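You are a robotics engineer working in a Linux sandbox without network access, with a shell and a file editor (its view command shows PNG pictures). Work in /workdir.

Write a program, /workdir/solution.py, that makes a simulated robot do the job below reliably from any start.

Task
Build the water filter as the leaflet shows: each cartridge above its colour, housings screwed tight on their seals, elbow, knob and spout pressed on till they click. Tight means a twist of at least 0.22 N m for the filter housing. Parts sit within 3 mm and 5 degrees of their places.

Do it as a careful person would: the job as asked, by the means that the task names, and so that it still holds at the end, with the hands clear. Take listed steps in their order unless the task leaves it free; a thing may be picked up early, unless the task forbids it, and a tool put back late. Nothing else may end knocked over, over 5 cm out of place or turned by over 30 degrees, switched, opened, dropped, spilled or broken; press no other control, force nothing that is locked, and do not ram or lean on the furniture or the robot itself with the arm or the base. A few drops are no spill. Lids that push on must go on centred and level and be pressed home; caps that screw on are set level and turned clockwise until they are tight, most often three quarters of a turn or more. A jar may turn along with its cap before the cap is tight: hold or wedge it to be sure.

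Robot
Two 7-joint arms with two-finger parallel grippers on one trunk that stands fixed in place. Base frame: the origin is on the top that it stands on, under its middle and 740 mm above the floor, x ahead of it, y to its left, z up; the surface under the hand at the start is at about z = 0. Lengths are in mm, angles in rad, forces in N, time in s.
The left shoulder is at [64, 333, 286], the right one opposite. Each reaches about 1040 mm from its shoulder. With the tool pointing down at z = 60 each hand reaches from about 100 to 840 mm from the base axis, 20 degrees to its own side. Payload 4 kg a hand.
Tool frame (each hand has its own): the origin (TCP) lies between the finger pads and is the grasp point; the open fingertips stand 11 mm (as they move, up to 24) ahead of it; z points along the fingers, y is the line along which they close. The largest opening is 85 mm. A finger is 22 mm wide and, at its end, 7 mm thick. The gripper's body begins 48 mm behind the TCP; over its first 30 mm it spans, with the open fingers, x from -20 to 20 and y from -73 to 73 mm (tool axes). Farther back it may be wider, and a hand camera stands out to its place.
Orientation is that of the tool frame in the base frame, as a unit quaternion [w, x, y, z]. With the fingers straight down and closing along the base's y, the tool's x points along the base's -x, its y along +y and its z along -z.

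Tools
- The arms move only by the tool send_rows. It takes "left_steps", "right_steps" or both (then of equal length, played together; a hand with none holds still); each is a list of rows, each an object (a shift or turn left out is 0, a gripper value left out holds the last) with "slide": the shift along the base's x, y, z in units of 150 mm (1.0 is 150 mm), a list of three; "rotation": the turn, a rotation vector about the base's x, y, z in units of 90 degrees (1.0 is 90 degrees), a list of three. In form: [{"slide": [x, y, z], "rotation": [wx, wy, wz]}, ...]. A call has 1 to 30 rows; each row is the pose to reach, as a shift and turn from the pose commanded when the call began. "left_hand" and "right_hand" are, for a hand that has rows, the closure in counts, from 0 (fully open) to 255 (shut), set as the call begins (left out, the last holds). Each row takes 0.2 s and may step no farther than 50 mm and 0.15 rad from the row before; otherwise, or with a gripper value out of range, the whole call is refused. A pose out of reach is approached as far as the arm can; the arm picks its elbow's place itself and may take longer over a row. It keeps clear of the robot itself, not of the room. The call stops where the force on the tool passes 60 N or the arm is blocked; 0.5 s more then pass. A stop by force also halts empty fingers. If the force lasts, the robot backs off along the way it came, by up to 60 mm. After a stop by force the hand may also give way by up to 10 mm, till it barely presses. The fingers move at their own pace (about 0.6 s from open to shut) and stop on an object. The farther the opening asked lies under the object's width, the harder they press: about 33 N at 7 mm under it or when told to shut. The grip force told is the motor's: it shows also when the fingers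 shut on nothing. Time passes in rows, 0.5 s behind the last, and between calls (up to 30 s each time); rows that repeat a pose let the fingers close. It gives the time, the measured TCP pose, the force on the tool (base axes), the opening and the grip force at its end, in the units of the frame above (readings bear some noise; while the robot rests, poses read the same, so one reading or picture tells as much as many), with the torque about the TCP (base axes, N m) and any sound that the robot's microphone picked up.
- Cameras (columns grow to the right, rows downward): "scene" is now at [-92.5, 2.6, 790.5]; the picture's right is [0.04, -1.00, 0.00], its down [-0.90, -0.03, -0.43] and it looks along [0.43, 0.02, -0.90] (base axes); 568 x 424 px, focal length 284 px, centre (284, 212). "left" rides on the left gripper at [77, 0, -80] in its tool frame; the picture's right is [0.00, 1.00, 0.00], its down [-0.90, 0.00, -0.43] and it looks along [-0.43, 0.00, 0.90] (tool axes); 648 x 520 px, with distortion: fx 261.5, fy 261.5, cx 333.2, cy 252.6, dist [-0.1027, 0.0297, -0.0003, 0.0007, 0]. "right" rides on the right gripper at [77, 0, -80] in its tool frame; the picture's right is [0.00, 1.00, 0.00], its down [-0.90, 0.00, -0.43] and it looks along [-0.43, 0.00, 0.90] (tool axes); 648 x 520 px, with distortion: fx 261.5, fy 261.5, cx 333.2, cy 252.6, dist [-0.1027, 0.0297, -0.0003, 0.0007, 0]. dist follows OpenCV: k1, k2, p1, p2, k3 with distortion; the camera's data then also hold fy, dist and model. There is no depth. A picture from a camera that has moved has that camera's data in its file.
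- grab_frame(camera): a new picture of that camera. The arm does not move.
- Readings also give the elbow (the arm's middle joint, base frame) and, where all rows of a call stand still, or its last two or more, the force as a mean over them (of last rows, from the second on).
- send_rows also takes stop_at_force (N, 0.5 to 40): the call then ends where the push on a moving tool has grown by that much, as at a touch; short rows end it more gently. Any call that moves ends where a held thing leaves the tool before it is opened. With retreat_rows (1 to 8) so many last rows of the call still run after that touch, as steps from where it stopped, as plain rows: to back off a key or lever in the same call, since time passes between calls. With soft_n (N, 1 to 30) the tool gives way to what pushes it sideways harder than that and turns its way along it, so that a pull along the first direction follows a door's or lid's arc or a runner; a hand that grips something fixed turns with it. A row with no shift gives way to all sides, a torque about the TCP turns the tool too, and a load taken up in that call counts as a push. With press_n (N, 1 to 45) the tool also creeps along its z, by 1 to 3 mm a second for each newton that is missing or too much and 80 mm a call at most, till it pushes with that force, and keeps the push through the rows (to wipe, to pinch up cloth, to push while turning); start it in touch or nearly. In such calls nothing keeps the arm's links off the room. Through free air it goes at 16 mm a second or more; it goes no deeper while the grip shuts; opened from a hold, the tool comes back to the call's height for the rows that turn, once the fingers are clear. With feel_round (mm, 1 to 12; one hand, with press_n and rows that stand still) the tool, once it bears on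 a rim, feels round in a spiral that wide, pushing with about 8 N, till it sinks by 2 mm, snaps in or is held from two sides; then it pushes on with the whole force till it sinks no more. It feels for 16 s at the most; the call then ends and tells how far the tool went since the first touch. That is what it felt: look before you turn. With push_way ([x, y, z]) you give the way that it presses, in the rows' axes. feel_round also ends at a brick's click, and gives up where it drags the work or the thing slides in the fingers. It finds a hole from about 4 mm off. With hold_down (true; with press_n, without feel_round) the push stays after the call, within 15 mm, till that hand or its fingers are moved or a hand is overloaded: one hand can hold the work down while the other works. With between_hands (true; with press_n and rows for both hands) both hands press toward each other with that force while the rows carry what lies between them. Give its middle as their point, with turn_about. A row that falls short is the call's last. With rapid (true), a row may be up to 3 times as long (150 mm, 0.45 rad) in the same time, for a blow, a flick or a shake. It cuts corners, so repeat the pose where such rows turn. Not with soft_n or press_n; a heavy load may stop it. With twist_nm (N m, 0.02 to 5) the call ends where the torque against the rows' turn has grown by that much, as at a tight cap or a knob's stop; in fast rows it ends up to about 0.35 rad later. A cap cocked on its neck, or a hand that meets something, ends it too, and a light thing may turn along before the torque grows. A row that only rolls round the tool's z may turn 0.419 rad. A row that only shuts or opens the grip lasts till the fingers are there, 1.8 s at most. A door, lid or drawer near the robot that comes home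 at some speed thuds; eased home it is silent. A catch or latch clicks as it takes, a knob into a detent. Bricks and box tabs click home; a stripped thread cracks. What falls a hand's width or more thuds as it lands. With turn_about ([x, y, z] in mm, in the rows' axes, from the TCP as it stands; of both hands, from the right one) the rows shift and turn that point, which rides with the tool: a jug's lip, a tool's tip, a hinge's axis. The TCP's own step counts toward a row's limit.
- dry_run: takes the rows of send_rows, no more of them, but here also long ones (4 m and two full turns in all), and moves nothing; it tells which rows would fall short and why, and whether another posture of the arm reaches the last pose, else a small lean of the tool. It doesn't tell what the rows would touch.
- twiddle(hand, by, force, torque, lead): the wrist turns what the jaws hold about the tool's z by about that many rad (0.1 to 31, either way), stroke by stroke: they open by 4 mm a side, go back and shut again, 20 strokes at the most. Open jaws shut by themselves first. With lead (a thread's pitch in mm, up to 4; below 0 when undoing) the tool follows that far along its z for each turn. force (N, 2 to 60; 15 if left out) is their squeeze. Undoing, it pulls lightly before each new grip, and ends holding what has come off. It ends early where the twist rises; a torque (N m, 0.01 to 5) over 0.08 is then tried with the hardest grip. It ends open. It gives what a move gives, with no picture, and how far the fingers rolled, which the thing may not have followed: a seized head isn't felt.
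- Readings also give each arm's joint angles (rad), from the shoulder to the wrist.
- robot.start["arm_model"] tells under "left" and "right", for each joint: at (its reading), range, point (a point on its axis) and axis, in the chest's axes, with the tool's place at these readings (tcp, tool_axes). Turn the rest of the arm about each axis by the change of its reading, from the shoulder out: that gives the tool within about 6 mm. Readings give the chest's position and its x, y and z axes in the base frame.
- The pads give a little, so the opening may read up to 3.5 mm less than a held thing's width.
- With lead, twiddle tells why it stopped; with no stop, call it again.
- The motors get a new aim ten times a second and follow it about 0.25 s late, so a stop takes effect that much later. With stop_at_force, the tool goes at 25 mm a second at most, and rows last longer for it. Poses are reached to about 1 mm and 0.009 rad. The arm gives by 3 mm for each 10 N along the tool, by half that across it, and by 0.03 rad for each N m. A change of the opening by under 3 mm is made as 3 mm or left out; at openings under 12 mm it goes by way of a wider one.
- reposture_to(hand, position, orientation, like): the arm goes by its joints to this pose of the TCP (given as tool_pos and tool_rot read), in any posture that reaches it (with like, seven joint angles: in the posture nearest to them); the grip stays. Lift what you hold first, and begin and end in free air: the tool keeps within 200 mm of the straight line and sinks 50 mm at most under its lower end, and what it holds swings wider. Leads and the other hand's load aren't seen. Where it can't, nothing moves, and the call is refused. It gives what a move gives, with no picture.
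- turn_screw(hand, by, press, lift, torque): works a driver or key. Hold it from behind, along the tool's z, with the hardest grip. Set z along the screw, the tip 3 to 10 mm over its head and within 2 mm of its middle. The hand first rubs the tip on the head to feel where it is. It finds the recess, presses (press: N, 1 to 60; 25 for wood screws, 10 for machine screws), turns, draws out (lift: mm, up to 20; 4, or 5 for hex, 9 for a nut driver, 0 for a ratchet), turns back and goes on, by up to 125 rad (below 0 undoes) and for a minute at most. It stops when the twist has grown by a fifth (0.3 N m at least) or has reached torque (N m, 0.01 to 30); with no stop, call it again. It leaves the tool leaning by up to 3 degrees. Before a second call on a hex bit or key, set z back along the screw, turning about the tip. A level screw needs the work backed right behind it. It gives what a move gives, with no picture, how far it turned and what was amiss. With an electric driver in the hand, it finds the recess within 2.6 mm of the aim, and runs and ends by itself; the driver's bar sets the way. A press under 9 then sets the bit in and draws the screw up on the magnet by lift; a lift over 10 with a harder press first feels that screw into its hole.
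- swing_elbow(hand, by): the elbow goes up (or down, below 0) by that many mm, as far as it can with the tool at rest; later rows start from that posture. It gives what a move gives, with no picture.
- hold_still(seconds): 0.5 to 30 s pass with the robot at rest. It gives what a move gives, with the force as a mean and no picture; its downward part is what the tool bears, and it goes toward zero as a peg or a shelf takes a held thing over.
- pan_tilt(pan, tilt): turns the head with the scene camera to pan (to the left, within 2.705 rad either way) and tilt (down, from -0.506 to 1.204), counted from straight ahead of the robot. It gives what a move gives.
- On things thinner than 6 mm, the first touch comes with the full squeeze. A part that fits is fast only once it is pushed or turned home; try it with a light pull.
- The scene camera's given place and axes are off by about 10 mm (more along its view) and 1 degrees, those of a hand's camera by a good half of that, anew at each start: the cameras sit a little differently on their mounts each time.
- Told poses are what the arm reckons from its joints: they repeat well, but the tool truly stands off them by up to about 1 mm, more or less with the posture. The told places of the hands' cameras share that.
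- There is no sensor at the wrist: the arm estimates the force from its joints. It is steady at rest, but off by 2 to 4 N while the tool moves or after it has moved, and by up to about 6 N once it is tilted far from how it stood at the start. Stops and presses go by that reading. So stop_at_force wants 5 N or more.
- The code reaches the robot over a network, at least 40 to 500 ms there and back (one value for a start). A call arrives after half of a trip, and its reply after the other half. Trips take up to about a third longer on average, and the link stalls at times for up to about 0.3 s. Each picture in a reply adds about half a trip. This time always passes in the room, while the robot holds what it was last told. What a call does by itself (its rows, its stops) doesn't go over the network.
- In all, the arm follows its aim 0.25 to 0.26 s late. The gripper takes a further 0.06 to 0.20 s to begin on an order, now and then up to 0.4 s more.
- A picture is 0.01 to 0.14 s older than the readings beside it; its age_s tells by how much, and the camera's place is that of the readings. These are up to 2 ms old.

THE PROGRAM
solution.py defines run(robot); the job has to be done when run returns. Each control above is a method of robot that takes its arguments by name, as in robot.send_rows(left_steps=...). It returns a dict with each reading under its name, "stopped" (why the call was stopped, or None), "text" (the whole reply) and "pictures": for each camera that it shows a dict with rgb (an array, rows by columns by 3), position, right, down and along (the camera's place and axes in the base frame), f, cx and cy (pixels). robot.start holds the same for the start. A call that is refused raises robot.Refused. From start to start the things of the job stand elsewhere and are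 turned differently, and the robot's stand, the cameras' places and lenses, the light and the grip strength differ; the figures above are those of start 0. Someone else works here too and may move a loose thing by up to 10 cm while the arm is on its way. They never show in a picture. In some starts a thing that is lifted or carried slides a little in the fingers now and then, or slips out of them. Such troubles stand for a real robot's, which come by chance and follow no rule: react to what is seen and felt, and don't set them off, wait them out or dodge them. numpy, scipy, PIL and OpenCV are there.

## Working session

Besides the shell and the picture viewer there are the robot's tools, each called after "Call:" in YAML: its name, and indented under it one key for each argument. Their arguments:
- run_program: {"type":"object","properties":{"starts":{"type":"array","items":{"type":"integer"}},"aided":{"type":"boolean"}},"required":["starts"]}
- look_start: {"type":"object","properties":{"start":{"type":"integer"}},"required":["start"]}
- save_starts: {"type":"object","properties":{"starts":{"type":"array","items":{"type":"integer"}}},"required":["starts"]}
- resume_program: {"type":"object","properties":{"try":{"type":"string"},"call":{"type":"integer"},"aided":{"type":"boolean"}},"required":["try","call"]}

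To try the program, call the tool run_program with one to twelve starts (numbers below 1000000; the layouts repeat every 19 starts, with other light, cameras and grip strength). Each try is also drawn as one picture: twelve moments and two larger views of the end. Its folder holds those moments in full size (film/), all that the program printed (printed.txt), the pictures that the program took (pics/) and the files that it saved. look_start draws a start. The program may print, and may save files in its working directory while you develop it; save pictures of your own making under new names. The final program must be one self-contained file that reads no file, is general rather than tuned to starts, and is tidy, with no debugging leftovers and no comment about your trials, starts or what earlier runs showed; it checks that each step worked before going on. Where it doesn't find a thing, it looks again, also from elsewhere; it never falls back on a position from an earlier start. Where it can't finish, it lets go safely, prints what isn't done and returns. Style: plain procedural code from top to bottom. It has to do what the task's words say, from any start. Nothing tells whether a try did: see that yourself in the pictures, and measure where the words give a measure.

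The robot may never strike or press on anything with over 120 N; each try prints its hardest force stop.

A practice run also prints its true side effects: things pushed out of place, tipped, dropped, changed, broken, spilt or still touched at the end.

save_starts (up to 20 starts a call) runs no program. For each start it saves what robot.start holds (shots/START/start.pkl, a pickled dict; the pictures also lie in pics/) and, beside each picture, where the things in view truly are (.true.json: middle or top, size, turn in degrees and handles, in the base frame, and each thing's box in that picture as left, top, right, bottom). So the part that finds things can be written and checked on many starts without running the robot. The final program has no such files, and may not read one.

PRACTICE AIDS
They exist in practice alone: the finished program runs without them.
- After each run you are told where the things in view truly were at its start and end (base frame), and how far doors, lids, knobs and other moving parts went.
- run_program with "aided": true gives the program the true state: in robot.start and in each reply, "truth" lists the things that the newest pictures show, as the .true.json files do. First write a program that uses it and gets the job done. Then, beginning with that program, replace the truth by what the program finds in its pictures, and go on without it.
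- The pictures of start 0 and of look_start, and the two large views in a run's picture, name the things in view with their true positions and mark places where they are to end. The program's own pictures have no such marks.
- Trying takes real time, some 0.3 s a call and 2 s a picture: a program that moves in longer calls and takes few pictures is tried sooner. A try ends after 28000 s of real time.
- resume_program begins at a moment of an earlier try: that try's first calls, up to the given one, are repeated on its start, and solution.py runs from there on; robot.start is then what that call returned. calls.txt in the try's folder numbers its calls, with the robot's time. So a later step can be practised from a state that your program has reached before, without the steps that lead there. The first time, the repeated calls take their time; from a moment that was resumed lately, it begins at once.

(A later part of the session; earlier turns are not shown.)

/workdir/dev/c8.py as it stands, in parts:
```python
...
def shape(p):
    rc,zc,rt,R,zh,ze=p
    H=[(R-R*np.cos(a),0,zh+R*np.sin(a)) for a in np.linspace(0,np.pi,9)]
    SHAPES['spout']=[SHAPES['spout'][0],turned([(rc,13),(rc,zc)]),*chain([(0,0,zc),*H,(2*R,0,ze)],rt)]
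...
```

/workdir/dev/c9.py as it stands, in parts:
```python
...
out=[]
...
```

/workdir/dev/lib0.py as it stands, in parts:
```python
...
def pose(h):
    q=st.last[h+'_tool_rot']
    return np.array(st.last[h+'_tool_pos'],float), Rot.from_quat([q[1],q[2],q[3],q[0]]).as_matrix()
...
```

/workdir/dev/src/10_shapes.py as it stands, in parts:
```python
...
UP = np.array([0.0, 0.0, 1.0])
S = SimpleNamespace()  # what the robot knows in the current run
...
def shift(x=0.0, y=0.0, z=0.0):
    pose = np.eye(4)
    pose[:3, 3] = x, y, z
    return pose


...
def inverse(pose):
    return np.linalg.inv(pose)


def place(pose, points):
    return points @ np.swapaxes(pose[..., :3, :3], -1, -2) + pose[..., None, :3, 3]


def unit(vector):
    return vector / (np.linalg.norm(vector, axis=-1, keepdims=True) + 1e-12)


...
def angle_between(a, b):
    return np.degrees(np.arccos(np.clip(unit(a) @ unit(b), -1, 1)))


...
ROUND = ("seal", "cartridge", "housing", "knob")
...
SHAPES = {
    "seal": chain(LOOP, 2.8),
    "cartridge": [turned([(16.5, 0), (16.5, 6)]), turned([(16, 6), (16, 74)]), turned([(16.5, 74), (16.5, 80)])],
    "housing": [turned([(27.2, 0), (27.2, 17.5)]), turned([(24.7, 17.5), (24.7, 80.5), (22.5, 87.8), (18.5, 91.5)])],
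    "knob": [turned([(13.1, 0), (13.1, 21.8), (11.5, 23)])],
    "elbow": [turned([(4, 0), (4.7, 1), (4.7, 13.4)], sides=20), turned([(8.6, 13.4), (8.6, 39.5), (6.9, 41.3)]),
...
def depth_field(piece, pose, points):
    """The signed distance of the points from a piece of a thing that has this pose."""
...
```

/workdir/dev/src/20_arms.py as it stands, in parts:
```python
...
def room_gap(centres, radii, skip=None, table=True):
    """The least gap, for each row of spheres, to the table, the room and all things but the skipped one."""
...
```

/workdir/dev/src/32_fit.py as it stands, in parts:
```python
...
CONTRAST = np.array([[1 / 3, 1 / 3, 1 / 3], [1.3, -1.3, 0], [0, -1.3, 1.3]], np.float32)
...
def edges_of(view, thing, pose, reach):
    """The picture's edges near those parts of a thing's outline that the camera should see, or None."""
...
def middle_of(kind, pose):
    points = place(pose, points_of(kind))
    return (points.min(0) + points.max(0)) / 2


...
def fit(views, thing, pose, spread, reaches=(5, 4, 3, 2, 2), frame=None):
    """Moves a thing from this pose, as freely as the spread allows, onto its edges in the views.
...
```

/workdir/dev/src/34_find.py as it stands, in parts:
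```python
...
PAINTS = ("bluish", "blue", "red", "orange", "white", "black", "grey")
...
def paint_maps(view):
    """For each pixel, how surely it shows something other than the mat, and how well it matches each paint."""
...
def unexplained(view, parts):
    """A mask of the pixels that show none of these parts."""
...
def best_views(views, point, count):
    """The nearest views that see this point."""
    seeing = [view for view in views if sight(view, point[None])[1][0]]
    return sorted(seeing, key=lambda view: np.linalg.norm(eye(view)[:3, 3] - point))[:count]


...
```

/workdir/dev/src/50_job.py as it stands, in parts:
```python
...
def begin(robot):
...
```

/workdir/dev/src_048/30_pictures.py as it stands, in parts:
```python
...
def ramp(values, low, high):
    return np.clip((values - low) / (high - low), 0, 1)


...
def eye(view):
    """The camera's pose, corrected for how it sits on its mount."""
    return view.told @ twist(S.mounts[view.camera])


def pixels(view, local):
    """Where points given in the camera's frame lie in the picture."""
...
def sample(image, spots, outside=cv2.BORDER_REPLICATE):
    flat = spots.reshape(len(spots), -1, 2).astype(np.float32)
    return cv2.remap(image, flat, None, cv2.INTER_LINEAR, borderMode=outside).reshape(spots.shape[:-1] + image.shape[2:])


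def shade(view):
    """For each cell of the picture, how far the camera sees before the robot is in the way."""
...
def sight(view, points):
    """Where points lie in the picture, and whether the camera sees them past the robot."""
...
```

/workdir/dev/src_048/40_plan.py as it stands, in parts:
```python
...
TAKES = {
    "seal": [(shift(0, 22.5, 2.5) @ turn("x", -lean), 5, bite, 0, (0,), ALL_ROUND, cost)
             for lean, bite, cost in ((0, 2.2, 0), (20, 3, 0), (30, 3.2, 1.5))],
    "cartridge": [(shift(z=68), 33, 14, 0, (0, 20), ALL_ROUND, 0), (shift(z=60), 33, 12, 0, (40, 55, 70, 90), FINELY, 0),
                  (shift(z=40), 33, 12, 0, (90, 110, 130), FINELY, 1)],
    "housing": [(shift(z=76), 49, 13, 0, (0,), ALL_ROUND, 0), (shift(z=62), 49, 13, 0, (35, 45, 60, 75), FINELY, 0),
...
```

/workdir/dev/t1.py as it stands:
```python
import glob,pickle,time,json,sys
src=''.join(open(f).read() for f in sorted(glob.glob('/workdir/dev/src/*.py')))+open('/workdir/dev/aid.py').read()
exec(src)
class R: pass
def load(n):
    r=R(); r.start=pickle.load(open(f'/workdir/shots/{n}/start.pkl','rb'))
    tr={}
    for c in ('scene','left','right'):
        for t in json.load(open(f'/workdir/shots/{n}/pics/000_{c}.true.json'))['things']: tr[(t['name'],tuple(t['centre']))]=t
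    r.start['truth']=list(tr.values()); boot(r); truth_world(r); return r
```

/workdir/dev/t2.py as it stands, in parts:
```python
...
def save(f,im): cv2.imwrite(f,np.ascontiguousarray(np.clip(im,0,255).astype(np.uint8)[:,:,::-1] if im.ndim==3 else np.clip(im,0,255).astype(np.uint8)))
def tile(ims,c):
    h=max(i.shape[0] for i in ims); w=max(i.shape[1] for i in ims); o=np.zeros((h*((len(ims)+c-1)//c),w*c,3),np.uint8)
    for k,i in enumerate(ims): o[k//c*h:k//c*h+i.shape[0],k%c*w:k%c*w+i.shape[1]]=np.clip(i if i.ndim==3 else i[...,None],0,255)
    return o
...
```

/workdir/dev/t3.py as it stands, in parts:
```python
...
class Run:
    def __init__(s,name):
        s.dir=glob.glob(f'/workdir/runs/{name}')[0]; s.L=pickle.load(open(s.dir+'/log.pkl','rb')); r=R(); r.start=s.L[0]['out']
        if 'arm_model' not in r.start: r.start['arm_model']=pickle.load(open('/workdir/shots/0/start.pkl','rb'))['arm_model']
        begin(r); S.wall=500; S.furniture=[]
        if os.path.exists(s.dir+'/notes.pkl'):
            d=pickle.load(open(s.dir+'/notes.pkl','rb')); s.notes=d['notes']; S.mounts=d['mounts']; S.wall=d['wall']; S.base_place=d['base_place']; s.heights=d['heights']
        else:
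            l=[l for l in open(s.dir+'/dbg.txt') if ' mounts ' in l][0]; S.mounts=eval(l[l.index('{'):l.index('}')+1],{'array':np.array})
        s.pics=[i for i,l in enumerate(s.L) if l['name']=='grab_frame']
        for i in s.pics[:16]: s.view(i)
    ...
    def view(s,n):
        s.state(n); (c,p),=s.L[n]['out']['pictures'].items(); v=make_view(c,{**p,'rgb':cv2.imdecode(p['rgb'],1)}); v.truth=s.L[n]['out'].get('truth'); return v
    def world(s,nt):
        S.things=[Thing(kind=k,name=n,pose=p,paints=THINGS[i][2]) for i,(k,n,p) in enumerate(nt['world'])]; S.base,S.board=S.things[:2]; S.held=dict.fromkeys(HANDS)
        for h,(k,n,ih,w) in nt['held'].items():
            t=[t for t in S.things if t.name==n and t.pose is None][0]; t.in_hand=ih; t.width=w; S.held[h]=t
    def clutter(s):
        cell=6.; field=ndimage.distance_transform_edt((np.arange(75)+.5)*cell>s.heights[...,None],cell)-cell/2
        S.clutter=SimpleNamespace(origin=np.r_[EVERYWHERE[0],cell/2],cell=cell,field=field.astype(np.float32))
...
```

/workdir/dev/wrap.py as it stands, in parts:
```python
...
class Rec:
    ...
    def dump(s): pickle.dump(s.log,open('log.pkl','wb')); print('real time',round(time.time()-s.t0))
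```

```bash
cd /workdir/dev; cat inj.py; cat t2.py | head -18; cat > c21.py <<'E'
# list the slips of all runs
import glob,re
for d in sorted(glob.glob('/workdir/runs/04[2-9]*')+glob.glob('/workdir/runs/05*')):
    try: T=open(d+'/dbg.txt').read().split('\n')
    except: continue
    s=[l.split('SETBACK the ')[1].split(' slipped')[0] for l in T if 'SETBACK' in l and 'slipped' in l]
    mv=sum(' move ' in l for l in T); sl=sum(' SLID ' in l for l in T); nf=sum('SETBACK' in l and 'not found' in l for l in T); nw=sum('SETBACK' in l and 'not where' in l for l in T)
    print(d.split('/')[-1],'moves',mv,'slid',sl,'notwhere',nw,'notfound',nf,s)
E
python c21.py
```

```text
exec(open('/workdir/dev/t1.py').read())
SURV=['023_start0','023_start3']+[f'024_start{s}' for s in (1,2,4,9,10,12,14,17)]
def vload(run):
    """views of a logged run; S.true = things by truth"""
    L=pickle.load(open(f'/workdir/runs/{run}/log.pkl','rb')); r=R(); r.start=L[0]['out']; boot(r)
    S.tints={c:[] for c in ('scene',*HANDS)}; S.mounts={c:np.zeros(6) for c in ('scene',*HANDS)}
    V=[]; tr={}
    for l in L:
        o=l['out']
        if not o: continue
        if l['name']!='grab_frame': S.read.update({k:v for k,v in o.items() if k!='pictures'})
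        for t in o.get('truth') or []:
            if not any(u['name']==t['name'] and np.linalg.norm(np.subtract(u['centre'],t['centre']))<4 for u in tr.values()): tr[len(tr)]=t
        for c,p in (o.get('pictures') or {}).items(): V.append(make_view(c,p)); V[-1].truth=o.get('truth')
    S.raw=list(tr.values()); S.true=truth_things(S.raw)
    return V
def save(f,im): cv2.imwrite(f,np.ascontiguousarray(np.clip(im,0,255).astype(np.uint8)[:,:,::-1] if im.ndim==3 else np.clip(im,0,255).astype(np.uint8)))
def tile(ims,c):
042_start3 moves 4 slid 0 notwhere 0 notfound 0 []
042_start38 moves 2 slid 0 notwhere 0 notfound 6 ['seal']
042_start4 moves 16 slid 2 notwhere 0 notfound 0 []
042_start5 moves 20 slid 2 notwhere 1 notfound 0 []
042_start6 moves 8 slid 0 notwhere 1 notfound 0 ['seal']
042_start7 moves 16 slid 6 notwhere 0 notfound 0 []
043_start19 moves 0 slid 0 notwhere 0 notfound 0 []
043_start38 moves 0 slid 0 notwhere 0 notfound 0 []
043_start57 moves 0 slid 0 notwhere 0 notfound 0 []
044_start38 moves 0 slid 0 notwhere 0 notfound 0 []
044_start57 moves 0 slid 0 notwhere 0 notfound 0 []
045_start19 moves 0 slid 0 notwhere 0 notfound 0 []
045_start57 moves 0 slid 0 notwhere 0 notfound 0 []
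046_start10 moves 2 slid 4 notwhere 0 notfound 0 []
046_start11 moves 2 slid 1 notwhere 0 notfound 0 []
046_start12 moves 2 slid 2 notwhere 0 notfound 0 []
046_start13 moves 7 slid 0 notwhere 0 notfound 0 []
046_start14 moves 18 slid 4 notwhere 0 notfound 0 []
046_start15 moves 2 slid 1 notwhere 0 notfound 0 []
046_start17 moves 21 slid 7 notwhere 1 notfound 0 ['seal']
046_start18 moves 22 slid 6 notwhere 1 notfound 0 []
046_start3 moves 1 slid 1 notwhere 0 notfound 0 []
046_start6 moves 21 slid 9 notwhere 1 notfound 0 ['elbow']
046_start8 moves 21 slid 4 notwhere 2 notfound 0 []
046_start9 moves 19 slid 5 notwhere 0 notfound 0 ['black cartridge', 'elbow']
047_start10 moves 3 slid 0 notwhere 0 notfound 0 []
047_start11 moves 3 slid 0 notwhere 0 notfound 0 []
047_start12 moves 3 slid 0 notwhere 0 notfound 0 []
047_start13 moves 3 slid 0 notwhere 0 notfound 0 ['seal']
047_start15 moves 3 slid 0 notwhere 0 notfound 0 []
047_start3 moves 5 slid 0 notwhere 0 notfound 0 []
047_start8 moves 3 slid 0 notwhere 0 notfound 0 []
047_start9 moves 3 slid 0 notwhere 0 notfound 0 []
048_start0 moves 18 slid 2 notwhere 0 notfound 0 []
048_start1 moves 21 slid 6 notwhere 1 notfound 4 []
048_start10 moves 17 slid 6 notwhere 0 notfound 0 []
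048_start11 moves 19 slid 4 notwhere 1 notfound 0 ['white cartridge']
048_start12 moves 16 slid 4 notwhere 0 notfound 0 ['seal', 'seal']
048_start13 moves 18 slid 1 notwhere 0 notfound 0 []
048_start14 moves 14 slid 2 notwhere 0 notfound 0 []
048_start15 moves 7 slid 3 notwhere 0 notfound 0 []
048_start16 moves 27 slid 7 notwhere 3 notfound 0 ['housing', 'elbow']
048_start2 moves 18 slid 6 notwhere 0 notfound 0 []
048_start3 moves 19 slid 3 notwhere 0 notfound 0 []
048_start9 moves 19 slid 3 notwhere 2 notfound 0 []
049_start16 moves 0 slid 0 notwhere 0 notfound 0 []
050_start12 moves 18 slid 6 notwhere 1 notfound 0 ['black cartridge', 'elbow']
050_start14 moves 18 slid 5 notwhere 1 notfound 0 []
050_start15 moves 17 slid 4 notwhere 0 notfound 0 []
050_start16 moves 6 slid 0 notwhere 2 notfound 6 ['seal', 'white cartridge']
050_start58 moves 18 slid 2 notwhere 0 notfound 0 []
050_start61 moves 22 slid 7 notwhere 4 notfound 4 ['housing', 'housing', 'spout']
050_start62 moves 18 slid 2 notwhere 1 notfound 0 []
050_start63 moves 19 slid 3 notwhere 0 notfound 0 []
050_start64 moves 18 slid 10 notwhere 0 notfound 0 []
050_start65 moves 18 slid 0 notwhere 0 notfound 0 []
050_start74 moves 17 slid 7 notwhere 0 notfound 0 []
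050_start75 moves 17 slid 1 notwhere 0 notfound 0 []cat: inj.py: No such file or directory
```

```bash
cd /workdir/dev; mkdir -p finds; cat > f0.py <<'E'
# extract the searches of runs as cases for the finder
exec(open('t3.py').read())
TN={'housing':'filter housing','seal':'housing seal','white cartridge':'sediment cartridge','black cartridge':'carbon cartridge','orange cartridge':'mineral cartridge','knob':'valve knob','elbow':'inlet elbow','spout':'swivel spout'}
def mid(kind,pose): return (pose@shift(*{'elbow':(8.75,0,21),'spout':(22.5,0,65),'base':(0,0,25),'board':(0,0,12),'housing':(0,0,46),'cartridge':(0,0,40),'knob':(0,0,11.5),'seal':(0,0,2.5)}[kind]))[:3,3]
for name in sys.argv[1:]:
    name=name.split('/')[-1]
    if not os.path.exists(f'/workdir/runs/{name}/notes.pkl'): continue
    N=pickle.load(open(f'/workdir/runs/{name}/notes.pkl','rb'))['notes']
    found=[t['n'] for t in N if t['text']=='found']
    if not found: continue
    ns=sorted({t['n'] for t in N if ('guess' in t['text'] or t['text']=='search') and t['n']>found[0]})
    if not ns: continue
    r=Run(name); seen=[]
    for n in ns:
        nt=[t for t in N if t['n']==n and ('guess' in t['text'] or t['text']=='search')][0]; r.world(nt)
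        V=[r.view(p) for p in [p for p in r.pics if p<=n][-4:]]
        if V[0].truth is None: continue
        e=eye(V[0]); ax=V[0].tool[:3,2]; spot=(e[:3,3]-ax*e[2,3]/ax[2])[:2]
        for k,t in enumerate(S.things):
            if t.pose is None and t not in S.held.values():
                others=[mid(o.kind,o.pose) for o in S.things if o.name==t.name and o.pose is not None]
                c=[u for v in V for u in v.truth if u['name']==TN[t.name] and all(np.linalg.norm(o-u['centre'])>8 for o in others) and np.abs(np.array(u['centre'][:2])-spot).max()<170]
                key=(t.name,tuple(c[0]['centre']) if c else None)
                if seen.count(key)>=(2 if c else 1): continue
                seen.append(key)
                for v in V: v.held=[]; v.shade=None
                pickle.dump(dict(views=V,k=k,world=nt['world'],truth=c[0] if c else None,spot=spot,mounts=S.mounts,heights=r.heights,wall=S.wall,base_place=S.base_place),open(f'finds/{name}_{n}_{k}.pkl','wb'))
                print(name,n,t.name,spot.round(),c and (c[0]['centre'],c[0]['tilt']),flush=True)
E
python f0.py ../runs/042* ../runs/046* ../runs/047* ../runs/048* ../runs/050* 2>&1 | tail -70; du -sh finds
```

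```text
042_start38 542 seal [462. 273.] []
042_start6 230 seal [168. 145.] ([246.0, 159.0, 69.0], 0)
042_start6 269 seal [216.  75.] ([292.0, 101.0, 9.0], 14)
042_start6 308 seal [219.  67.] ([292.0, 101.0, 9.0], 14)
042_start6 332 spout [221.  70.] []
046_start10 241 seal [311. 301.] ([316.0, 291.0, 48.0], 25)
046_start12 202 seal [364. 349.] ([366.0, 347.0, 46.0], 21)
046_start13 281 seal [307. 107.] ([312.0, 106.0, 47.0], 24)
046_start13 371 seal [314.  99.] ([316.0, 111.0, 58.0], 1)
046_start13 482 seal [319. 101.] ([314.0, 109.0, 58.0], 0)
046_start13 583 seal [311. 101.] ([314.0, 109.0, 58.0], 1)
046_start13 695 seal [317. 102.] ([298.0, 97.0, 62.0], 80)
046_start13 920 seal [ 396. -368.] []
046_start14 698 knob [341. 107.] ([338.0, 117.0, 50.0], 0)
046_start17 230 seal [253. 360.] ([255.0, 378.0, 19.0], 0)
046_start17 354 white cartridge [463. 149.] ([458.0, 156.0, 40.0], 0)
046_start18 663 housing [ 232. -389.] ([237.0, -246.0, 46.0], 0)
046_start6 358 orange cartridge [166. 190.] ([167.0, 189.0, 40.0], 0)
046_start6 746 elbow [439. 428.] ([381.0, 506.0, 8.0], 90)
046_start8 742 elbow [337. 289.] ([412.0, 296.0, 8.0], 90)
046_start8 861 spout [ 275. -222.] ([276.0, -237.0, 9.0], 94)
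046_start9 255 seal [367. 144.] ([363.0, 145.0, 37.0], 0)
046_start9 420 black cartridge [150.  -1.] ([158.0, -37.0, 17.0], 90)
046_start9 854 elbow [ 252. -207.] ([254.0, -246.0, 8.0], 90)
047_start13 222 seal [337. 134.] ([316.0, 111.0, 37.0], 0)
047_start3 198 seal [263. 224.] ([264.0, 221.0, 19.0], 0)
047_start3 239 seal [266. 224.] ([254.0, 220.0, 19.0], 0)
048_start1 1740 housing [346. 246.] ([358.0, 369.0, 46.0], 0)
048_start11 305 white cartridge [450.  -7.] ([441.0, -10.0, 40.0], 0)
048_start11 496 housing [506. 440.] ([384.0, 388.0, 27.0], 92)
048_start12 290 seal [292. 338.] ([260.0, 344.0, 19.0], 0)
048_start12 376 seal [387. 191.] ([365.0, 175.0, 37.0], 0)
048_start14 635 knob [339. 109.] ([336.0, 117.0, 50.0], 0)
048_start16 234 seal [365. 442.] ([366.0, 442.0, 47.0], 23)
048_start16 349 white cartridge [207. 319.] ([162.0, 334.0, 40.0], 0)
048_start16 380 white cartridge [205. 355.] ([162.0, 334.0, 40.0], 0)
048_start16 696 housing [183. 708.] ([184.0, 700.0, 26.0], 92)
048_start16 858 knob [446.  62.] ([478.0, 0.0, 12.0], 0)
048_start16 990 elbow [196. 110.] ([141.0, 62.0, 8.0], 90)
048_start9 354 orange cartridge [453. 202.] ([452.0, 205.0, 40.0], 0)
048_start9 781 elbow [ 240. -171.] ([178.0, -218.0, 8.0], 90)
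050_start12 275 black cartridge [164. 192.] ([104.0, 175.0, 17.0], 90)
050_start12 509 housing [177. -41.] ([200.0, -103.0, 46.0], 0)
050_start12 822 elbow [495. 268.] ([430.0, 357.0, 8.0], 90)
050_start14 582 housing [442.  28.] ([354.0, 21.0, 46.0], 0)
050_start16 395 seal [391. 458.] ([365.0, 445.0, 37.0], 0)
050_start16 507 white cartridge [295. 437.] ([306.0, 440.0, 42.0], 41)
050_start16 644 white cartridge [-66. 696.] []
050_start16 671 white cartridge [286. 440.] ([306.0, 440.0, 42.0], 41)
050_start61 659 housing [ 95. 182.] ([88.0, 200.0, 27.0], 92)
050_start61 659 spout [ 95. 182.] []
050_start61 805 housing [385. 311.] ([386.0, 306.0, 46.0], 0)
050_start61 1015 housing [ 404. -292.] ([335.0, -280.0, 27.0], 92)
050_start61 1328 spout [ 230. -131.] ([206.0, -134.0, 12.0], 89)
050_start61 1551 spout [ 227. -128.] ([206.0, -134.0, 12.0], 89)
050_start61 2031 spout [ 229. -141.] ([182.0, -141.0, 13.0], 76)
050_start61 2212 spout [ 233. -143.] ([182.0, -141.0, 13.0], 76)
050_start62 263 housing [128. 123.] ([141.0, 194.0, 27.0], 92)
1.2G	finds
```

```bash
cd /workdir/dev; cat > f1.py <<'E'
exec(open('t3.py').read())
TN={'housing':'filter housing','seal':'housing seal','white cartridge':'sediment cartridge','black cartridge':'carbon cartridge','orange cartridge':'mineral cartridge','knob':'valve knob','elbow':'inlet elbow','spout':'swivel spout'}
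def mid(kind,pose): return (pose@shift(*{'elbow':(8.75,0,21),'spout':(22.5,0,65),'base':(0,0,25),'board':(0,0,12),'housing':(0,0,46),'cartridge':(0,0,40),'knob':(0,0,11.5),'seal':(0,0,2.5)}[kind]))[:3,3]
START=pickle.load(open('/workdir/shots/0/start.pkl','rb'))
def case(f):
    c=SimpleNamespace(**pickle.load(open(f if '/' in f else glob.glob(f'finds/{f}*')[0],'rb'))); r=R(); r.start=START; begin(r)
    S.mounts=c.mounts; S.wall=c.wall; S.base_place=c.base_place; S.furniture=[]
    for t,(k,n,p) in zip(S.things,c.world): t.pose=p
    for t in S.things[2:]:
        if t.pose is not None:
            s=inverse(S.base.pose)@t.pose
            if abs(s[0,3])<30 and abs(s[1,3])<150 and s[2,3]>30 and s[2,2]>.99: t.seat=s
    r.heights=c.heights; Run.clutter(r); S.dev_heights=c.heights; c.thing=S.things[c.k]; return c
def crop(v,p,im=None,r=90,scale=2):
    u=sight(v,np.array([p],float))[0][0].astype(int); im=v.rgb if im is None else im
    im=cv2.copyMakeBorder(np.ascontiguousarray(np.clip(im,0,255).astype(np.uint8)),400,400,400,400,cv2.BORDER_CONSTANT); u=np.clip(u,-200,800)+400
    return cv2.resize(im[u[1]-r:u[1]+r,u[0]-r:u[0]+r],None,fx=scale,fy=scale,interpolation=cv2.INTER_CUBIC)
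def draw(v,t,p,im=None):
    im=(v.rgb if im is None else im).copy(); e=edges_of(v,t,p,2)
    if e:
        for u,o,w in zip(e.spots,e.offsets,e.weights): cv2.circle(im,tuple(int(round(x)) for x in u),0,(255,0,0) if w>.5 and abs(o)<1.2 else (255,255,0),-1)
    return im
E
cat > c20.py <<'E'
exec(open('f1.py').read())
ims=[]
for f in ('050_start61_1328','050_start61_2031'):
    c=case(f); p=c.truth['centre']
    ims+=[crop(v,p) for v in c.views]; ims+=[crop(v,p,paint_maps(v)[...,7]*255) for v in c.views]
save('/tmp/a.png',tile(ims,4))
E
python c20.py
```

```text
(no output)
```

View /tmp/a.png

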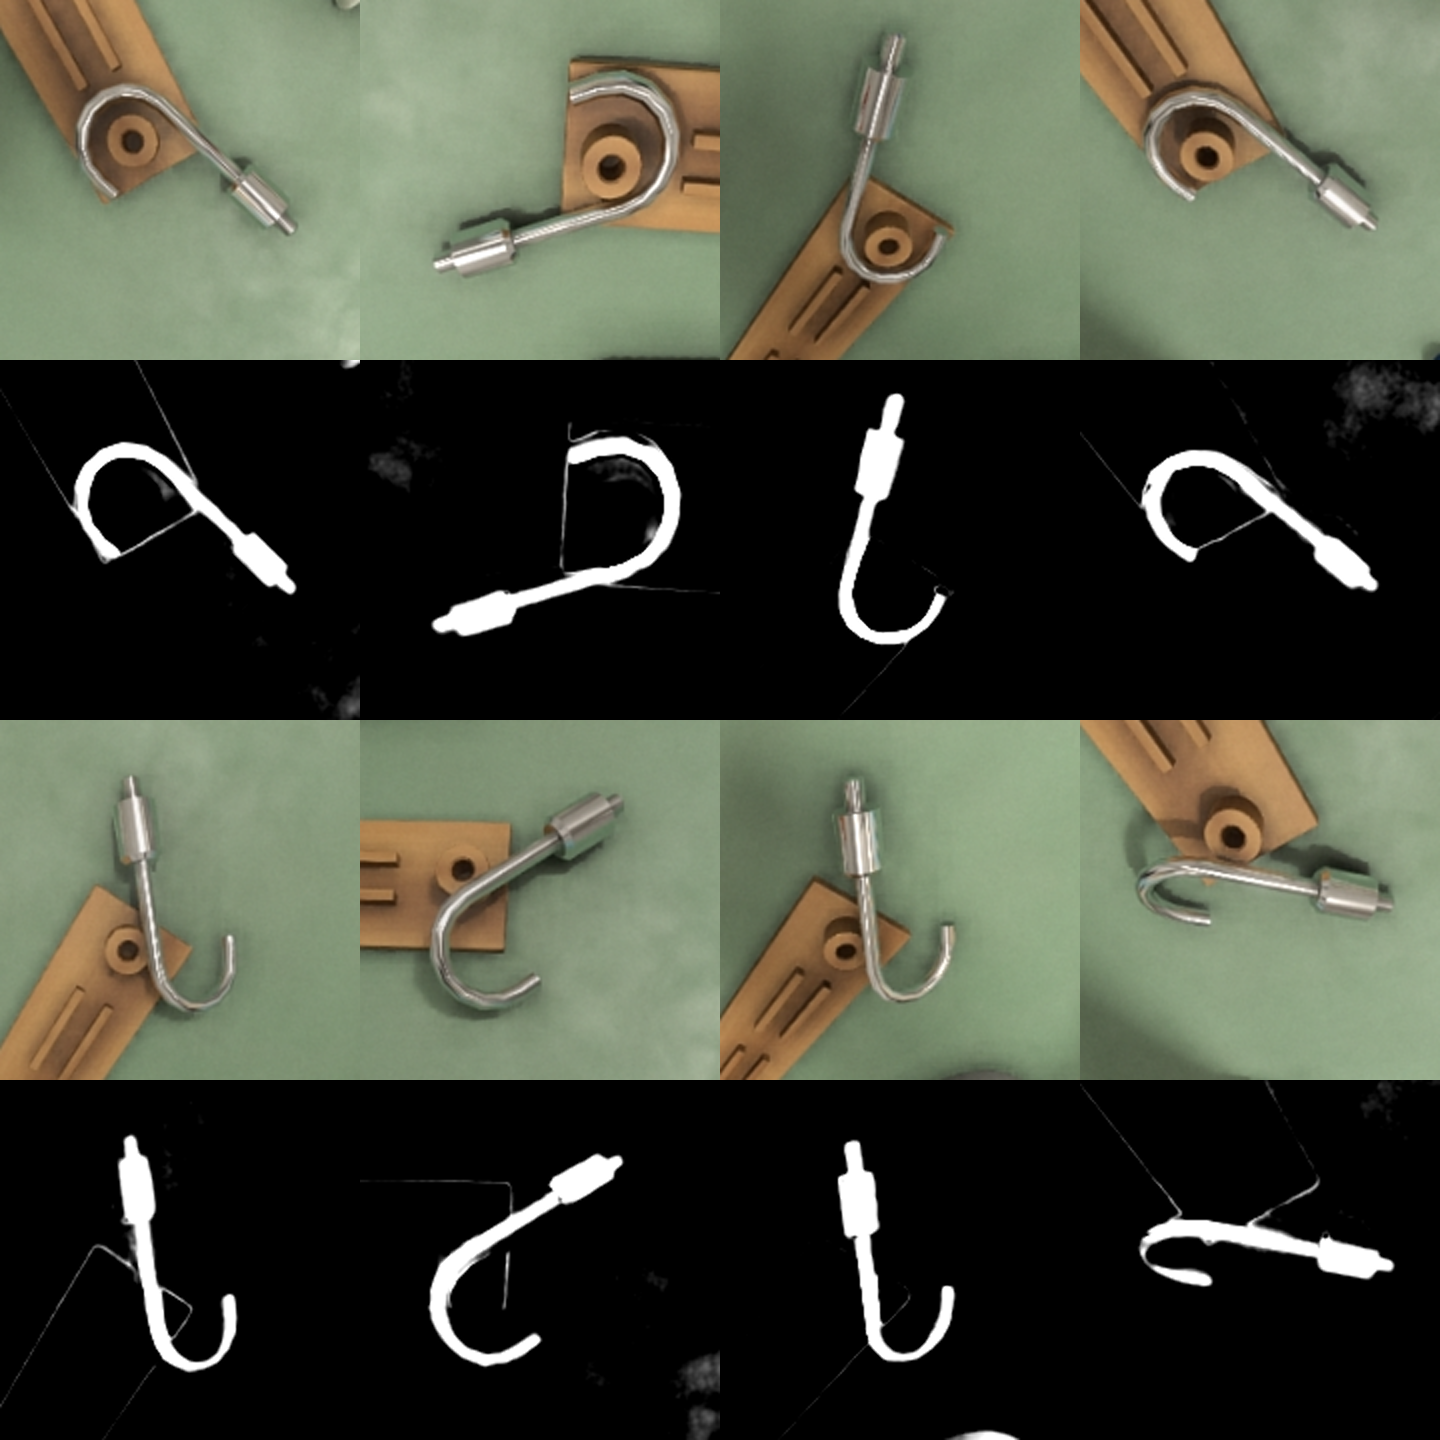

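```bash
cd /workdir/dev; cat > c22.py <<'E'
exec(open('f1.py').read())
rows=[]
for d in sorted(glob.glob('/workdir/runs/050*')+glob.glob('/workdir/runs/048*')):
    name=d.split('/')[-1]; r=Run(name)
    looks=[t for t in r.notes if t['text']=='looks']
    for lk in looks:
        cs=[t for t in r.notes if t['text']=='confirm' and t['name']==lk['name'] and lk['n']-8<t['n']<lk['n']]
        if len(cs)!=2 or lk['kind']=='seal': continue
        old=min([p for k,n,p in cs[0]['world'] if n==lk['name'] and p is not None],key=lambda p:np.linalg.norm(p[:3,3]-cs[0]['pose'][:3,3]))
        o=r.L[cs[1]['pic']]['out']; (c,p),=o['pictures'].items(); m0=mid(lk['kind'],old); m1=mid(lk['kind'],cs[1]['pose'])
        tr=[u for u in o.get('truth') or [] if u['name']==TN[lk['name']]]
        if not tr: continue
        t=np.array(min(tr,key=lambda u:np.linalg.norm(m1-u['centre']))['centre']); ray=unit(m1-np.array(p['position'])); h=unit(ray*[1,1,0])
        rows.append((lk['kind'],np.degrees(np.arcsin(-ray[2])),(m0-t)@h,(m1-t)@h,(m1-t)[2]))
for k in ('cartridge','housing','knob','elbow','spout'):
    for lo,hi in ((-20,25),(25,42),(42,60),(60,91)):
        a=np.array([x[2:] for x in rows if x[0]==k and lo<x[1]<=hi])
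        if len(a): print(k,lo,hi,len(a),'before',a[:,0].mean().round(1),a[:,0].std().round(1),'after',a[:,1].mean().round(1),a[:,1].std().round(1),np.abs(a[:,1]).max().round(1),'z',a[:,2].mean().round(1))
E
python c22.py
```

```text
cartridge -20 25 2 before 0.1 0.4 after -1.0 0.2 1.2 z 0.0
cartridge 42 60 5 before 0.2 0.7 after 0.2 0.6 1.0 z 0.0
cartridge 60 91 66 before -0.3 0.7 after 0.3 0.8 3.2 z 0.0
housing -20 25 25 before -0.2 0.9 after -0.4 1.0 3.0 z 0.3
housing 25 42 15 before 0.1 0.5 after 0.2 0.6 1.3 z 0.2
housing 42 60 14 before 0.2 0.5 after 0.6 0.9 2.1 z 0.2
housing 60 91 93 before 0.1 1.0 after 0.1 1.1 4.7 z 0.0
knob 25 42 8 before 0.3 0.9 after 1.3 1.0 2.8 z -0.5
knob 42 60 13 before -0.0 1.1 after 0.3 0.8 2.2 z -0.5
elbow -20 25 2 before -0.2 0.1 after -2.7 0.5 3.2 z 1.4
elbow 25 42 6 before -0.1 1.4 after -0.5 1.0 2.2 z 1.0
elbow 42 60 18 before 0.5 1.7 after 0.2 1.0 2.7 z 1.1
elbow 60 91 26 before -0.4 0.7 after -0.6 0.8 1.9 z 1.2
spout -20 25 2 before -0.7 0.9 after 0.0 3.6 3.6 z 1.9
spout 25 42 1 before -0.1 0.0 after 0.1 0.0 0.1 z 1.1
spout 42 60 4 before -0.9 2.4 after 0.6 0.6 1.5 z -1.2
spout 60 91 20 before 0.3 1.4 after -0.1 1.1 2.6 z -0.1
```

```bash
cd /workdir/dev; cp -r src src_050b; cat > tum.py <<'E'
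@cache
def probes_of(kind):
    """Places on a part's outline, each given by a point on a piece's axis, that axis, the piece's radius, the
    direction in a picture as an angle from the axis, and the piece's number."""
    probes = []
    for number, piece in enumerate(SHAPES[kind]):
        (radius, half), (axis, middle) = piece.half, piece.pose[:3, 2:].T
        count = int(half / 6) + 1
        probes += [[*middle + z * axis, *axis, radius, angle, number]
                   for z in (np.arange(count) + 0.5) * 2 * half / count - half for angle in (90, 270)]
        for end in () if piece.link else (1, -1):
            beyond = middle + end * (half + 2) * axis
            if min(depth_field(other, np.eye(4), beyond) for other in SHAPES[kind]) > 0:
                probes += [[*middle + end * half * axis, *end * axis, radius, angle, number] for angle in (-45, 0, 45)]
    return np.split(np.array(probes, np.float32), [3, 6, 7, 8], 1)


def paint_image(view, thing):
    """A view's maps of a thing's paints, then its colours as edges show in them, and last a mask of what is not yet explained."""
    paints = paint_maps(view)[..., [1 + PAINTS.index(paint) for paint in thing.paints]]
    return np.dstack([paints, view.rgb.astype(np.float32) @ CONTRAST.T, unexplained(view, parts_found())])


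def outline_scores(views, images, thing, poses, blur):
    """How well a thing at each of many poses has its paint just inside its outline, and something else just outside."""
    centres, axes, radii, angles, numbers = probes_of(thing.kind)
    total, weight = 0, 0.5
    for view, image in zip(views, images):
        seen_from = (inverse(eye(view)) @ poses).astype(np.float32)
        local, axis = place(seen_from, centres), axes @ np.swapaxes(seen_from[:, :3, :3], 1, 2)
        side = unit(np.cross(local, axis))
        way = np.cos(np.radians(angles)) * np.cross(side, unit(local)) + np.sin(np.radians(angles)) * side
        reach = radii * np.sqrt(np.maximum(1 - (way * axis).sum(-1, keepdims=True) ** 2, 0))
        spots = [pixels(view, local + way * (reach + step)) for step in (-np.minimum(blur, radii), blur)]
        inner, outer = (sample(image, v, cv2.BORDER_CONSTANT) for v in spots)
        own = np.arange(len(radii)), numbers[:, 0].astype(int) % len(thing.paints)
        edge = np.maximum(1 - outer[:, *own], 0.7 * ramp(np.linalg.norm((inner - outer)[..., -4:-1], axis=-1), 5, 25))
        total += (inner[..., -1] * inner[:, *own] * (0.25 + 0.75 * edge)).mean(1)
        weight += inner[..., -1].mean(1)
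    gap = room_gap(place(poses, centres[::2]), radii[::2, 0], thing)
    return total / weight - 0.02 * np.maximum(gap - 3, 0) - 0.02 * np.clip(-gap - radii.max() - 1, 0, 10)


def parts_found():
    return [thing for thing in S.things if thing.kind in TAKES and thing.pose is not None]


def fallen_guesses(views, thing, spot):
    """Poses at which a thing may lean on others round this spot, with their scores. They are bred from random ones."""
    images = [paint_image(view, thing) for view in views]
    for view, image in zip(views, images):
        image[..., -1] *= cv2.resize(shade(view), image.shape[1::-1]) > 250
    points = np.float32(np.r_[spot, 55] + S.dice.uniform(-1, 1, (900, 1000, 3)) * (200, 200, 55))
    marks = [sample(np.dstack([image[..., :-4].max(-1), image[..., -1], unexplained(view, [S.base])]), sight(view, points)[0], cv2.BORDER_CONSTANT)
             for view, image in zip(views, images)]
    paint, seen, off_base = np.moveaxis(np.array(marks), -1, 0)
    likely = (paint * seen).sum(0) / (seen.sum(0) + 0.5)
    points, odds = points[likely > 0.55], (0.05 + (paint * seen * off_base).sum(0) ** 2)[likely > 0.55]
    gap = room_gap(points[:, None], 0, thing)
    odds = odds * (gap > 0) * (gap < 35)
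    if not odds.any():
        return []
    cells = np.unique(points // 25, axis=0, return_inverse=True)[1]
    odds = odds / np.bincount(cells, odds > 0)[cells].clip(20)
    centres = probes_of(thing.kind)[0]
    poses = np.tile(np.eye(4), (24000, 1, 1))
    angles = S.dice.uniform(0, 360, (len(poses), 3))
    angles[:, 1] = np.where(angles[:, 1] < 200, S.dice.normal(0 if thing.kind == "seal" else 90, 15, len(poses)), angles[:, 1])
    poses[:, :3, :3] = Rotation.from_euler("ZYZ", angles, degrees=True).as_matrix()
    poses[:, :3, 3] = S.dice.choice(points, len(poses), p=odds / odds.sum()) - place(poses, S.dice.choice(centres, len(poses))[:, None])[:, 0]
    middle, size = centres.mean(0), np.linalg.norm(centres.std(0)) + probes_of(thing.kind)[2].max() / 2
    for blur, count in ((5, 1500), (4.5, 700), (4, 300), (3, 120), (2.5, 60), (2, 30)):
        scores = np.concatenate([outline_scores(views, images, thing, some, blur) for some in np.array_split(poses, 8)])
        order = np.argsort(-scores)
        cells = np.unique(place(poses[order], middle[None])[:, 0] // 30, axis=0, return_inverse=True)[1]
        crowd = np.array([(cells[:k] == cell).sum() for k, cell in enumerate(cells[:4000])])
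        keep = order[:4000][crowd < count / 8][:count]
        poses, scores = poses[keep], scores[keep]
        for _ in range(8):
            steps = np.tile(np.eye(4), (len(poses), 1, 1))
            scale = blur * S.dice.uniform(0.1, 1, (len(poses), 1))
            steps[:, :3, :3] = Rotation.from_rotvec(S.dice.normal(0, 1, (len(poses), 3)) * scale / size).as_matrix()
            steps[:, :3, 3] = S.dice.normal(0, 0.8, (len(poses), 3)) * scale
            about = S.dice.choice(centres, len(poses))
            steps[:, :3, 3] += about - (steps[:, :3, :3] @ about[..., None])[..., 0]
            others = poses @ steps
            more = outline_scores(views, images, thing, others, blur)
            poses[more > scores], scores = others[more > scores], np.maximum(more, scores)
    found = []
    for k in np.argsort(-scores):
        if all(np.abs(place(poses[k] - pose, centres)).max() > 8 for _, pose in found):
            found.append((scores[k], poses[k]))
    return found
E
cat > f2.py <<'E'
exec(open('f1.py').read()); exec(open('tum.py').read())
for f in sys.argv[1:]:
    c=case(f); t=c.thing; t0=time.process_time(); G=fallen_guesses(c.views,t,c.spot); dt=time.process_time()-t0; out=[]
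    for s,p in G[:5]:
        q,sh=fit(best_views(c.views,middle_of(t.kind,p),5),t,p,[4,4,4,15,15,15])
        out.append(f"{s:.2f}/{sh:.2f}:"+(f"{np.linalg.norm(mid(t.kind,q)-c.truth['centre']):.0f}" if c.truth else '-')+f"@{angle_between(q[:3,2],UP):.0f}")
    print(f.split('/')[-1][:-4],t.name,c.truth and c.truth['tilt'],f'{dt:.0f}s',' '.join(out),flush=True)
E
python f2.py 050_start61_1328 050_start61_2031 050_start16_507 050_start12_822 046_start10_241 050_start61_1015
```

```text
050_start61_ spout 89 19s 0.63/0.62:2@91 0.56/0.50:162@91 0.53/0.32:170@116 0.52/0.34:172@121 0.51/0.34:162@116
050_start61_ spout 76 17s 0.49/0.49:5@90 0.48/0.39:202@71 0.48/0.31:184@86 0.47/0.33:203@99 0.46/0.34:201@71
050_start16 white cartridge 41 18s 0.72/0.70:1@41 0.71/0.68:1@138 0.60/0.40:24@140 0.56/0.51:11@39 0.56/0.37:38@37
050_start12 elbow 90 14s 0.66/0.90:1@89 0.56/0.60:15@85 0.53/0.44:9@97 0.53/0.66:16@81 0.52/0.46:15@57
046_start10 seal 25 13s 0.81/0.88:1@25 0.81/0.88:1@25 0.80/0.88:1@25 0.79/0.89:1@25 0.42/0.51:14@18
050_start61_ housing 92 4s 0.65/0.94:0@92 0.65/0.94:0@92 0.56/0.31:24@88 0.54/0.60:13@81 0.50/0.94:0@92
```

```bash
cd /workdir/dev; python -m cProfile -s tottime f2.py 050_start61_2031 | head -22 | cut -c1-150
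```

```text
050_start61_ spout 76 8s 0.49/0.49:5@90 0.48/0.39:202@71 0.48/0.31:184@86 0.47/0.33:203@99 0.46/0.34:201@71
         1314776 function calls (1297842 primitive calls) in 11.855 seconds

   Ordered by: internal time

   ncalls  tottime  percall  cumtime  percall filename:lineno(function)
    58458    1.858    0.000    1.858    0.000 {method 'reduce' of 'numpy.ufunc' objects}
     1261    0.847    0.001    2.211    0.002 <string>:327(gap_to_pieces)
       96    0.830    0.009    6.248    0.065 <string>:24(outline_scores)
     1076    0.828    0.001    0.828    0.001 {remap}
        1    0.654    0.654    0.654    0.654 {built-in method scipy.ndimage._nd_image.euclidean_feature_transform}
     1515    0.577    0.000    0.769    0.001 <string>:640(pixels)
     8496    0.572    0.000    0.572    0.000 {method 'astype' of 'numpy.ndarray' objects}
        1    0.489    0.489    1.661    1.661 _morphology.py:2436(distance_transform_edt)
     9103    0.470    0.000    1.171    0.000 <string>:153(depth_field)
    27300    0.404    0.000    1.190    0.000 _linalg.py:2623(norm)
     4809    0.366    0.000    0.386    0.000 <string>:49(place)
      928    0.318    0.000    0.487    0.001 numeric.py:1556(cross)
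       70    0.317    0.005    0.810    0.012 <string>:716(covered)
        1    0.193    0.193    7.907    7.907 <string>:48(fallen_guesses)
     9864    0.170    0.000    0.182    0.000 shape_base.py:380(stack)
        5    0.148    0.030    0.148    0.030 numeric.py:1779(indices)
```

```bash
cd /workdir/dev; python - <<'E'
s=open('tum.py').read()
i=s.index("    middle, size = centres.mean(0)")
s=s[:i]+'''    size = np.linalg.norm(centres.std(0)) + probes_of(thing.kind)[2].max() / 2
    for blur, count in ((5, 800), (4.5, 300), (3.5, 100), (2.5, 40), (2, 20)):
        scores = np.concatenate([outline_scores(views, images, thing, some, blur) for some in np.array_split(poses, 8)])
        for _ in range(10):
            sorts = np.c_[place(poses, centres.mean(0)[None])[:, 0] // 25, np.rint(poses[:, :3, 2]),
                          np.rint(poses[:, :3, 0]) * (thing.kind not in ROUND)]
            order = np.argsort(-scores)
            keep = order[np.sort(np.unique(sorts[order], axis=0, return_index=True)[1])[:count]]
            parents = poses[keep[(S.dice.random(600) ** 2 * len(keep)).astype(int)]]
            scale, about = blur * S.dice.uniform(0.3, 1.2, (600, 1)) ** 2, S.dice.choice(centres, 600)
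            steps = np.tile(np.eye(4), (600, 1, 1))
            steps[:, :3, :3] = Rotation.from_rotvec(S.dice.normal(0, 1, (600, 3)) * scale / [size, size, size / 2]).as_matrix()
            steps[:, :3, 3] = S.dice.normal(0, 0.7, (600, 3)) * scale + about - place(steps, about[:, None])[:, 0]
            poses = np.vstack([poses[keep], parents @ steps])
            scores = np.r_[scores[keep], outline_scores(views, images, thing, parents @ steps, blur)]
'''+s[s.index("    found = []"):]
open('tum.py','w').write(s)
E
python f2.py 050_start61_1328 050_start61_2031 050_start61_1551 050_start61_2212 050_start16_507 & python f2.py 050_start12_822 046_start10_241 050_start61_1015 046_start8_861 050_start16_671; wait
```

```text
050_start12 elbow 90 18s 0.68/0.90:1@89 0.63/0.40:12@152 0.63/0.70:10@91 0.62/0.50:16@156 0.61/0.78:1@76
050_start61_ spout 89 22s 0.70/0.61:2@91 0.58/0.53:163@90 0.57/0.55:3@89 0.56/0.38:163@123 0.56/0.76:168@92
046_start10 seal 25 13s 0.82/0.88:1@155 0.81/0.89:1@25 0.78/0.88:1@25 0.74/0.88:1@155 0.60/0.88:1@25
050_start61_ spout 76 17s 0.58/0.38:184@46 0.57/0.33:198@95 0.56/0.37:191@78 0.56/0.31:186@98 0.55/0.34:184@50
050_start61_ housing 92 8s 0.69/0.93:0@92 0.58/0.41:4@90 0.56/0.33:22@86 0.56/0.93:0@92 0.55/0.48:18@92
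046_start8 spout 94 15s 0.56/0.26:206@119 0.56/0.20:204@102 0.55/0.30:210@126 0.55/0.25:201@130 0.55/0.28:208@100
050_start61_ spout 89 20s 0.70/0.62:2@89 0.60/0.42:163@104 0.60/0.42:161@101 0.58/0.61:166@96 0.58/0.44:163@105
050_start16 white cartridge 41 12s 0.75/0.72:1@41 0.75/0.71:2@138 0.63/0.43:11@41 0.62/0.55:8@140 0.61/0.48:8@36
050_start61_ spout 76 16s 0.66/0.65:2@77 0.58/0.64:2@77 0.57/0.36:195@108 0.56/0.33:196@111 0.55/0.33:194@100
050_start16 white cartridge 41 16s 0.74/0.69:2@138 0.74/0.69:1@41 0.65/0.52:5@137 0.62/0.55:7@139 0.62/0.40:24@41
```

```bash
cd /workdir/dev; python - <<'E'
s=open('tum.py').read()
s=s.replace("def outline_scores(views, images, thing, poses, blur):","def outline_scores(views, images, thing, poses, blur):")
s=s.replace("0.7 * ramp(np.linalg.norm((inner - outer)","FAINT * ramp(np.linalg.norm((inner - outer)").replace("(0.25 + 0.75 * edge)","(BASE + (1 - BASE) * edge)")
s="FAINT=float(os.environ.get('FAINT',0));BASE=float(os.environ.get('BASE',.15))\n"+s
open('tum.py','w').write(s)
E
export OMP_NUM_THREADS=1; A="050_start61_1328 050_start61_2031 050_start61_1551 050_start61_2212 050_start16_507 046_start8_861"; FAINT=0 python f2.py $A > /tmp/o1 & FAINT=0.35 python f2.py $A > /tmp/o2; wait; cat /tmp/o1 /tmp/o2
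```

```text
050_start61_ spout 89 15s 0.69/0.61:2@91 0.53/0.55:3@89 0.51/0.45:159@98 0.49/0.58:6@92 0.48/0.38:168@113
050_start61_ spout 76 16s 0.65/0.65:2@77 0.58/0.65:2@77 0.50/0.47:5@85 0.49/0.54:6@72 0.45/0.48:6@82
050_start61_ spout 89 20s 0.68/0.63:2@89 0.54/0.52:2@89 0.49/0.54:10@92 0.48/0.51:11@80 0.48/0.43:160@122
050_start61_ spout 76 13s 0.65/0.65:2@77 0.59/0.65:2@77 0.54/0.51:6@85 0.48/0.53:6@71 0.44/0.50:8@84
050_start16 white cartridge 41 12s 0.59/0.69:2@42 0.59/0.69:1@138 0.49/0.47:8@143 0.45/0.69:2@42 0.45/0.45:6@147
046_start8 spout 94 15s 0.68/0.53:2@95 0.54/0.54:1@92 0.49/0.52:6@95 0.49/0.52:7@95 0.46/0.58:4@94
050_start61_ spout 89 20s 0.70/0.61:2@91 0.55/0.55:3@89 0.52/0.32:170@83 0.50/0.58:6@92 0.49/0.42:15@104
050_start61_ spout 76 16s 0.65/0.65:2@77 0.58/0.64:2@77 0.51/0.50:7@79 0.47/0.39:182@100 0.46/0.51:2@74
050_start61_ spout 89 19s 0.69/0.62:2@89 0.54/0.54:2@89 0.53/0.41:163@123 0.51/0.43:163@101 0.50/0.53:10@92
050_start61_ spout 76 13s 0.65/0.65:2@77 0.59/0.64:2@77 0.54/0.50:7@86 0.50/0.60:4@74 0.47/0.45:7@80
050_start16 white cartridge 41 16s 0.64/0.69:1@139 0.64/0.69:2@42 0.54/0.48:8@144 0.53/0.55:7@41 0.50/0.40:24@40
046_start8 spout 94 15s 0.68/0.53:2@95 0.55/0.54:1@92 0.51/0.54:6@90 0.49/0.53:8@95 0.46/0.58:4@94
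```

```bash
cd /workdir/dev; sed -i 's/G\[:5\]/G[:3]/' f2.py; export OMP_NUM_THREADS=1 FAINT=0.3; ls finds/*.pkl | awk 'NR%2==0' | xargs python f2.py > /tmp/o1 & ls finds/*.pkl | awk 'NR%2==1' | xargs python f2.py > /tmp/o2; wait; cat /tmp/o1 /tmp/o2 | sort -k2,2 | cut -c5-
```

```text
Still running in the background as job /tmp/bash_jobs.1000/fea9f589f283 (pid 11182).
```

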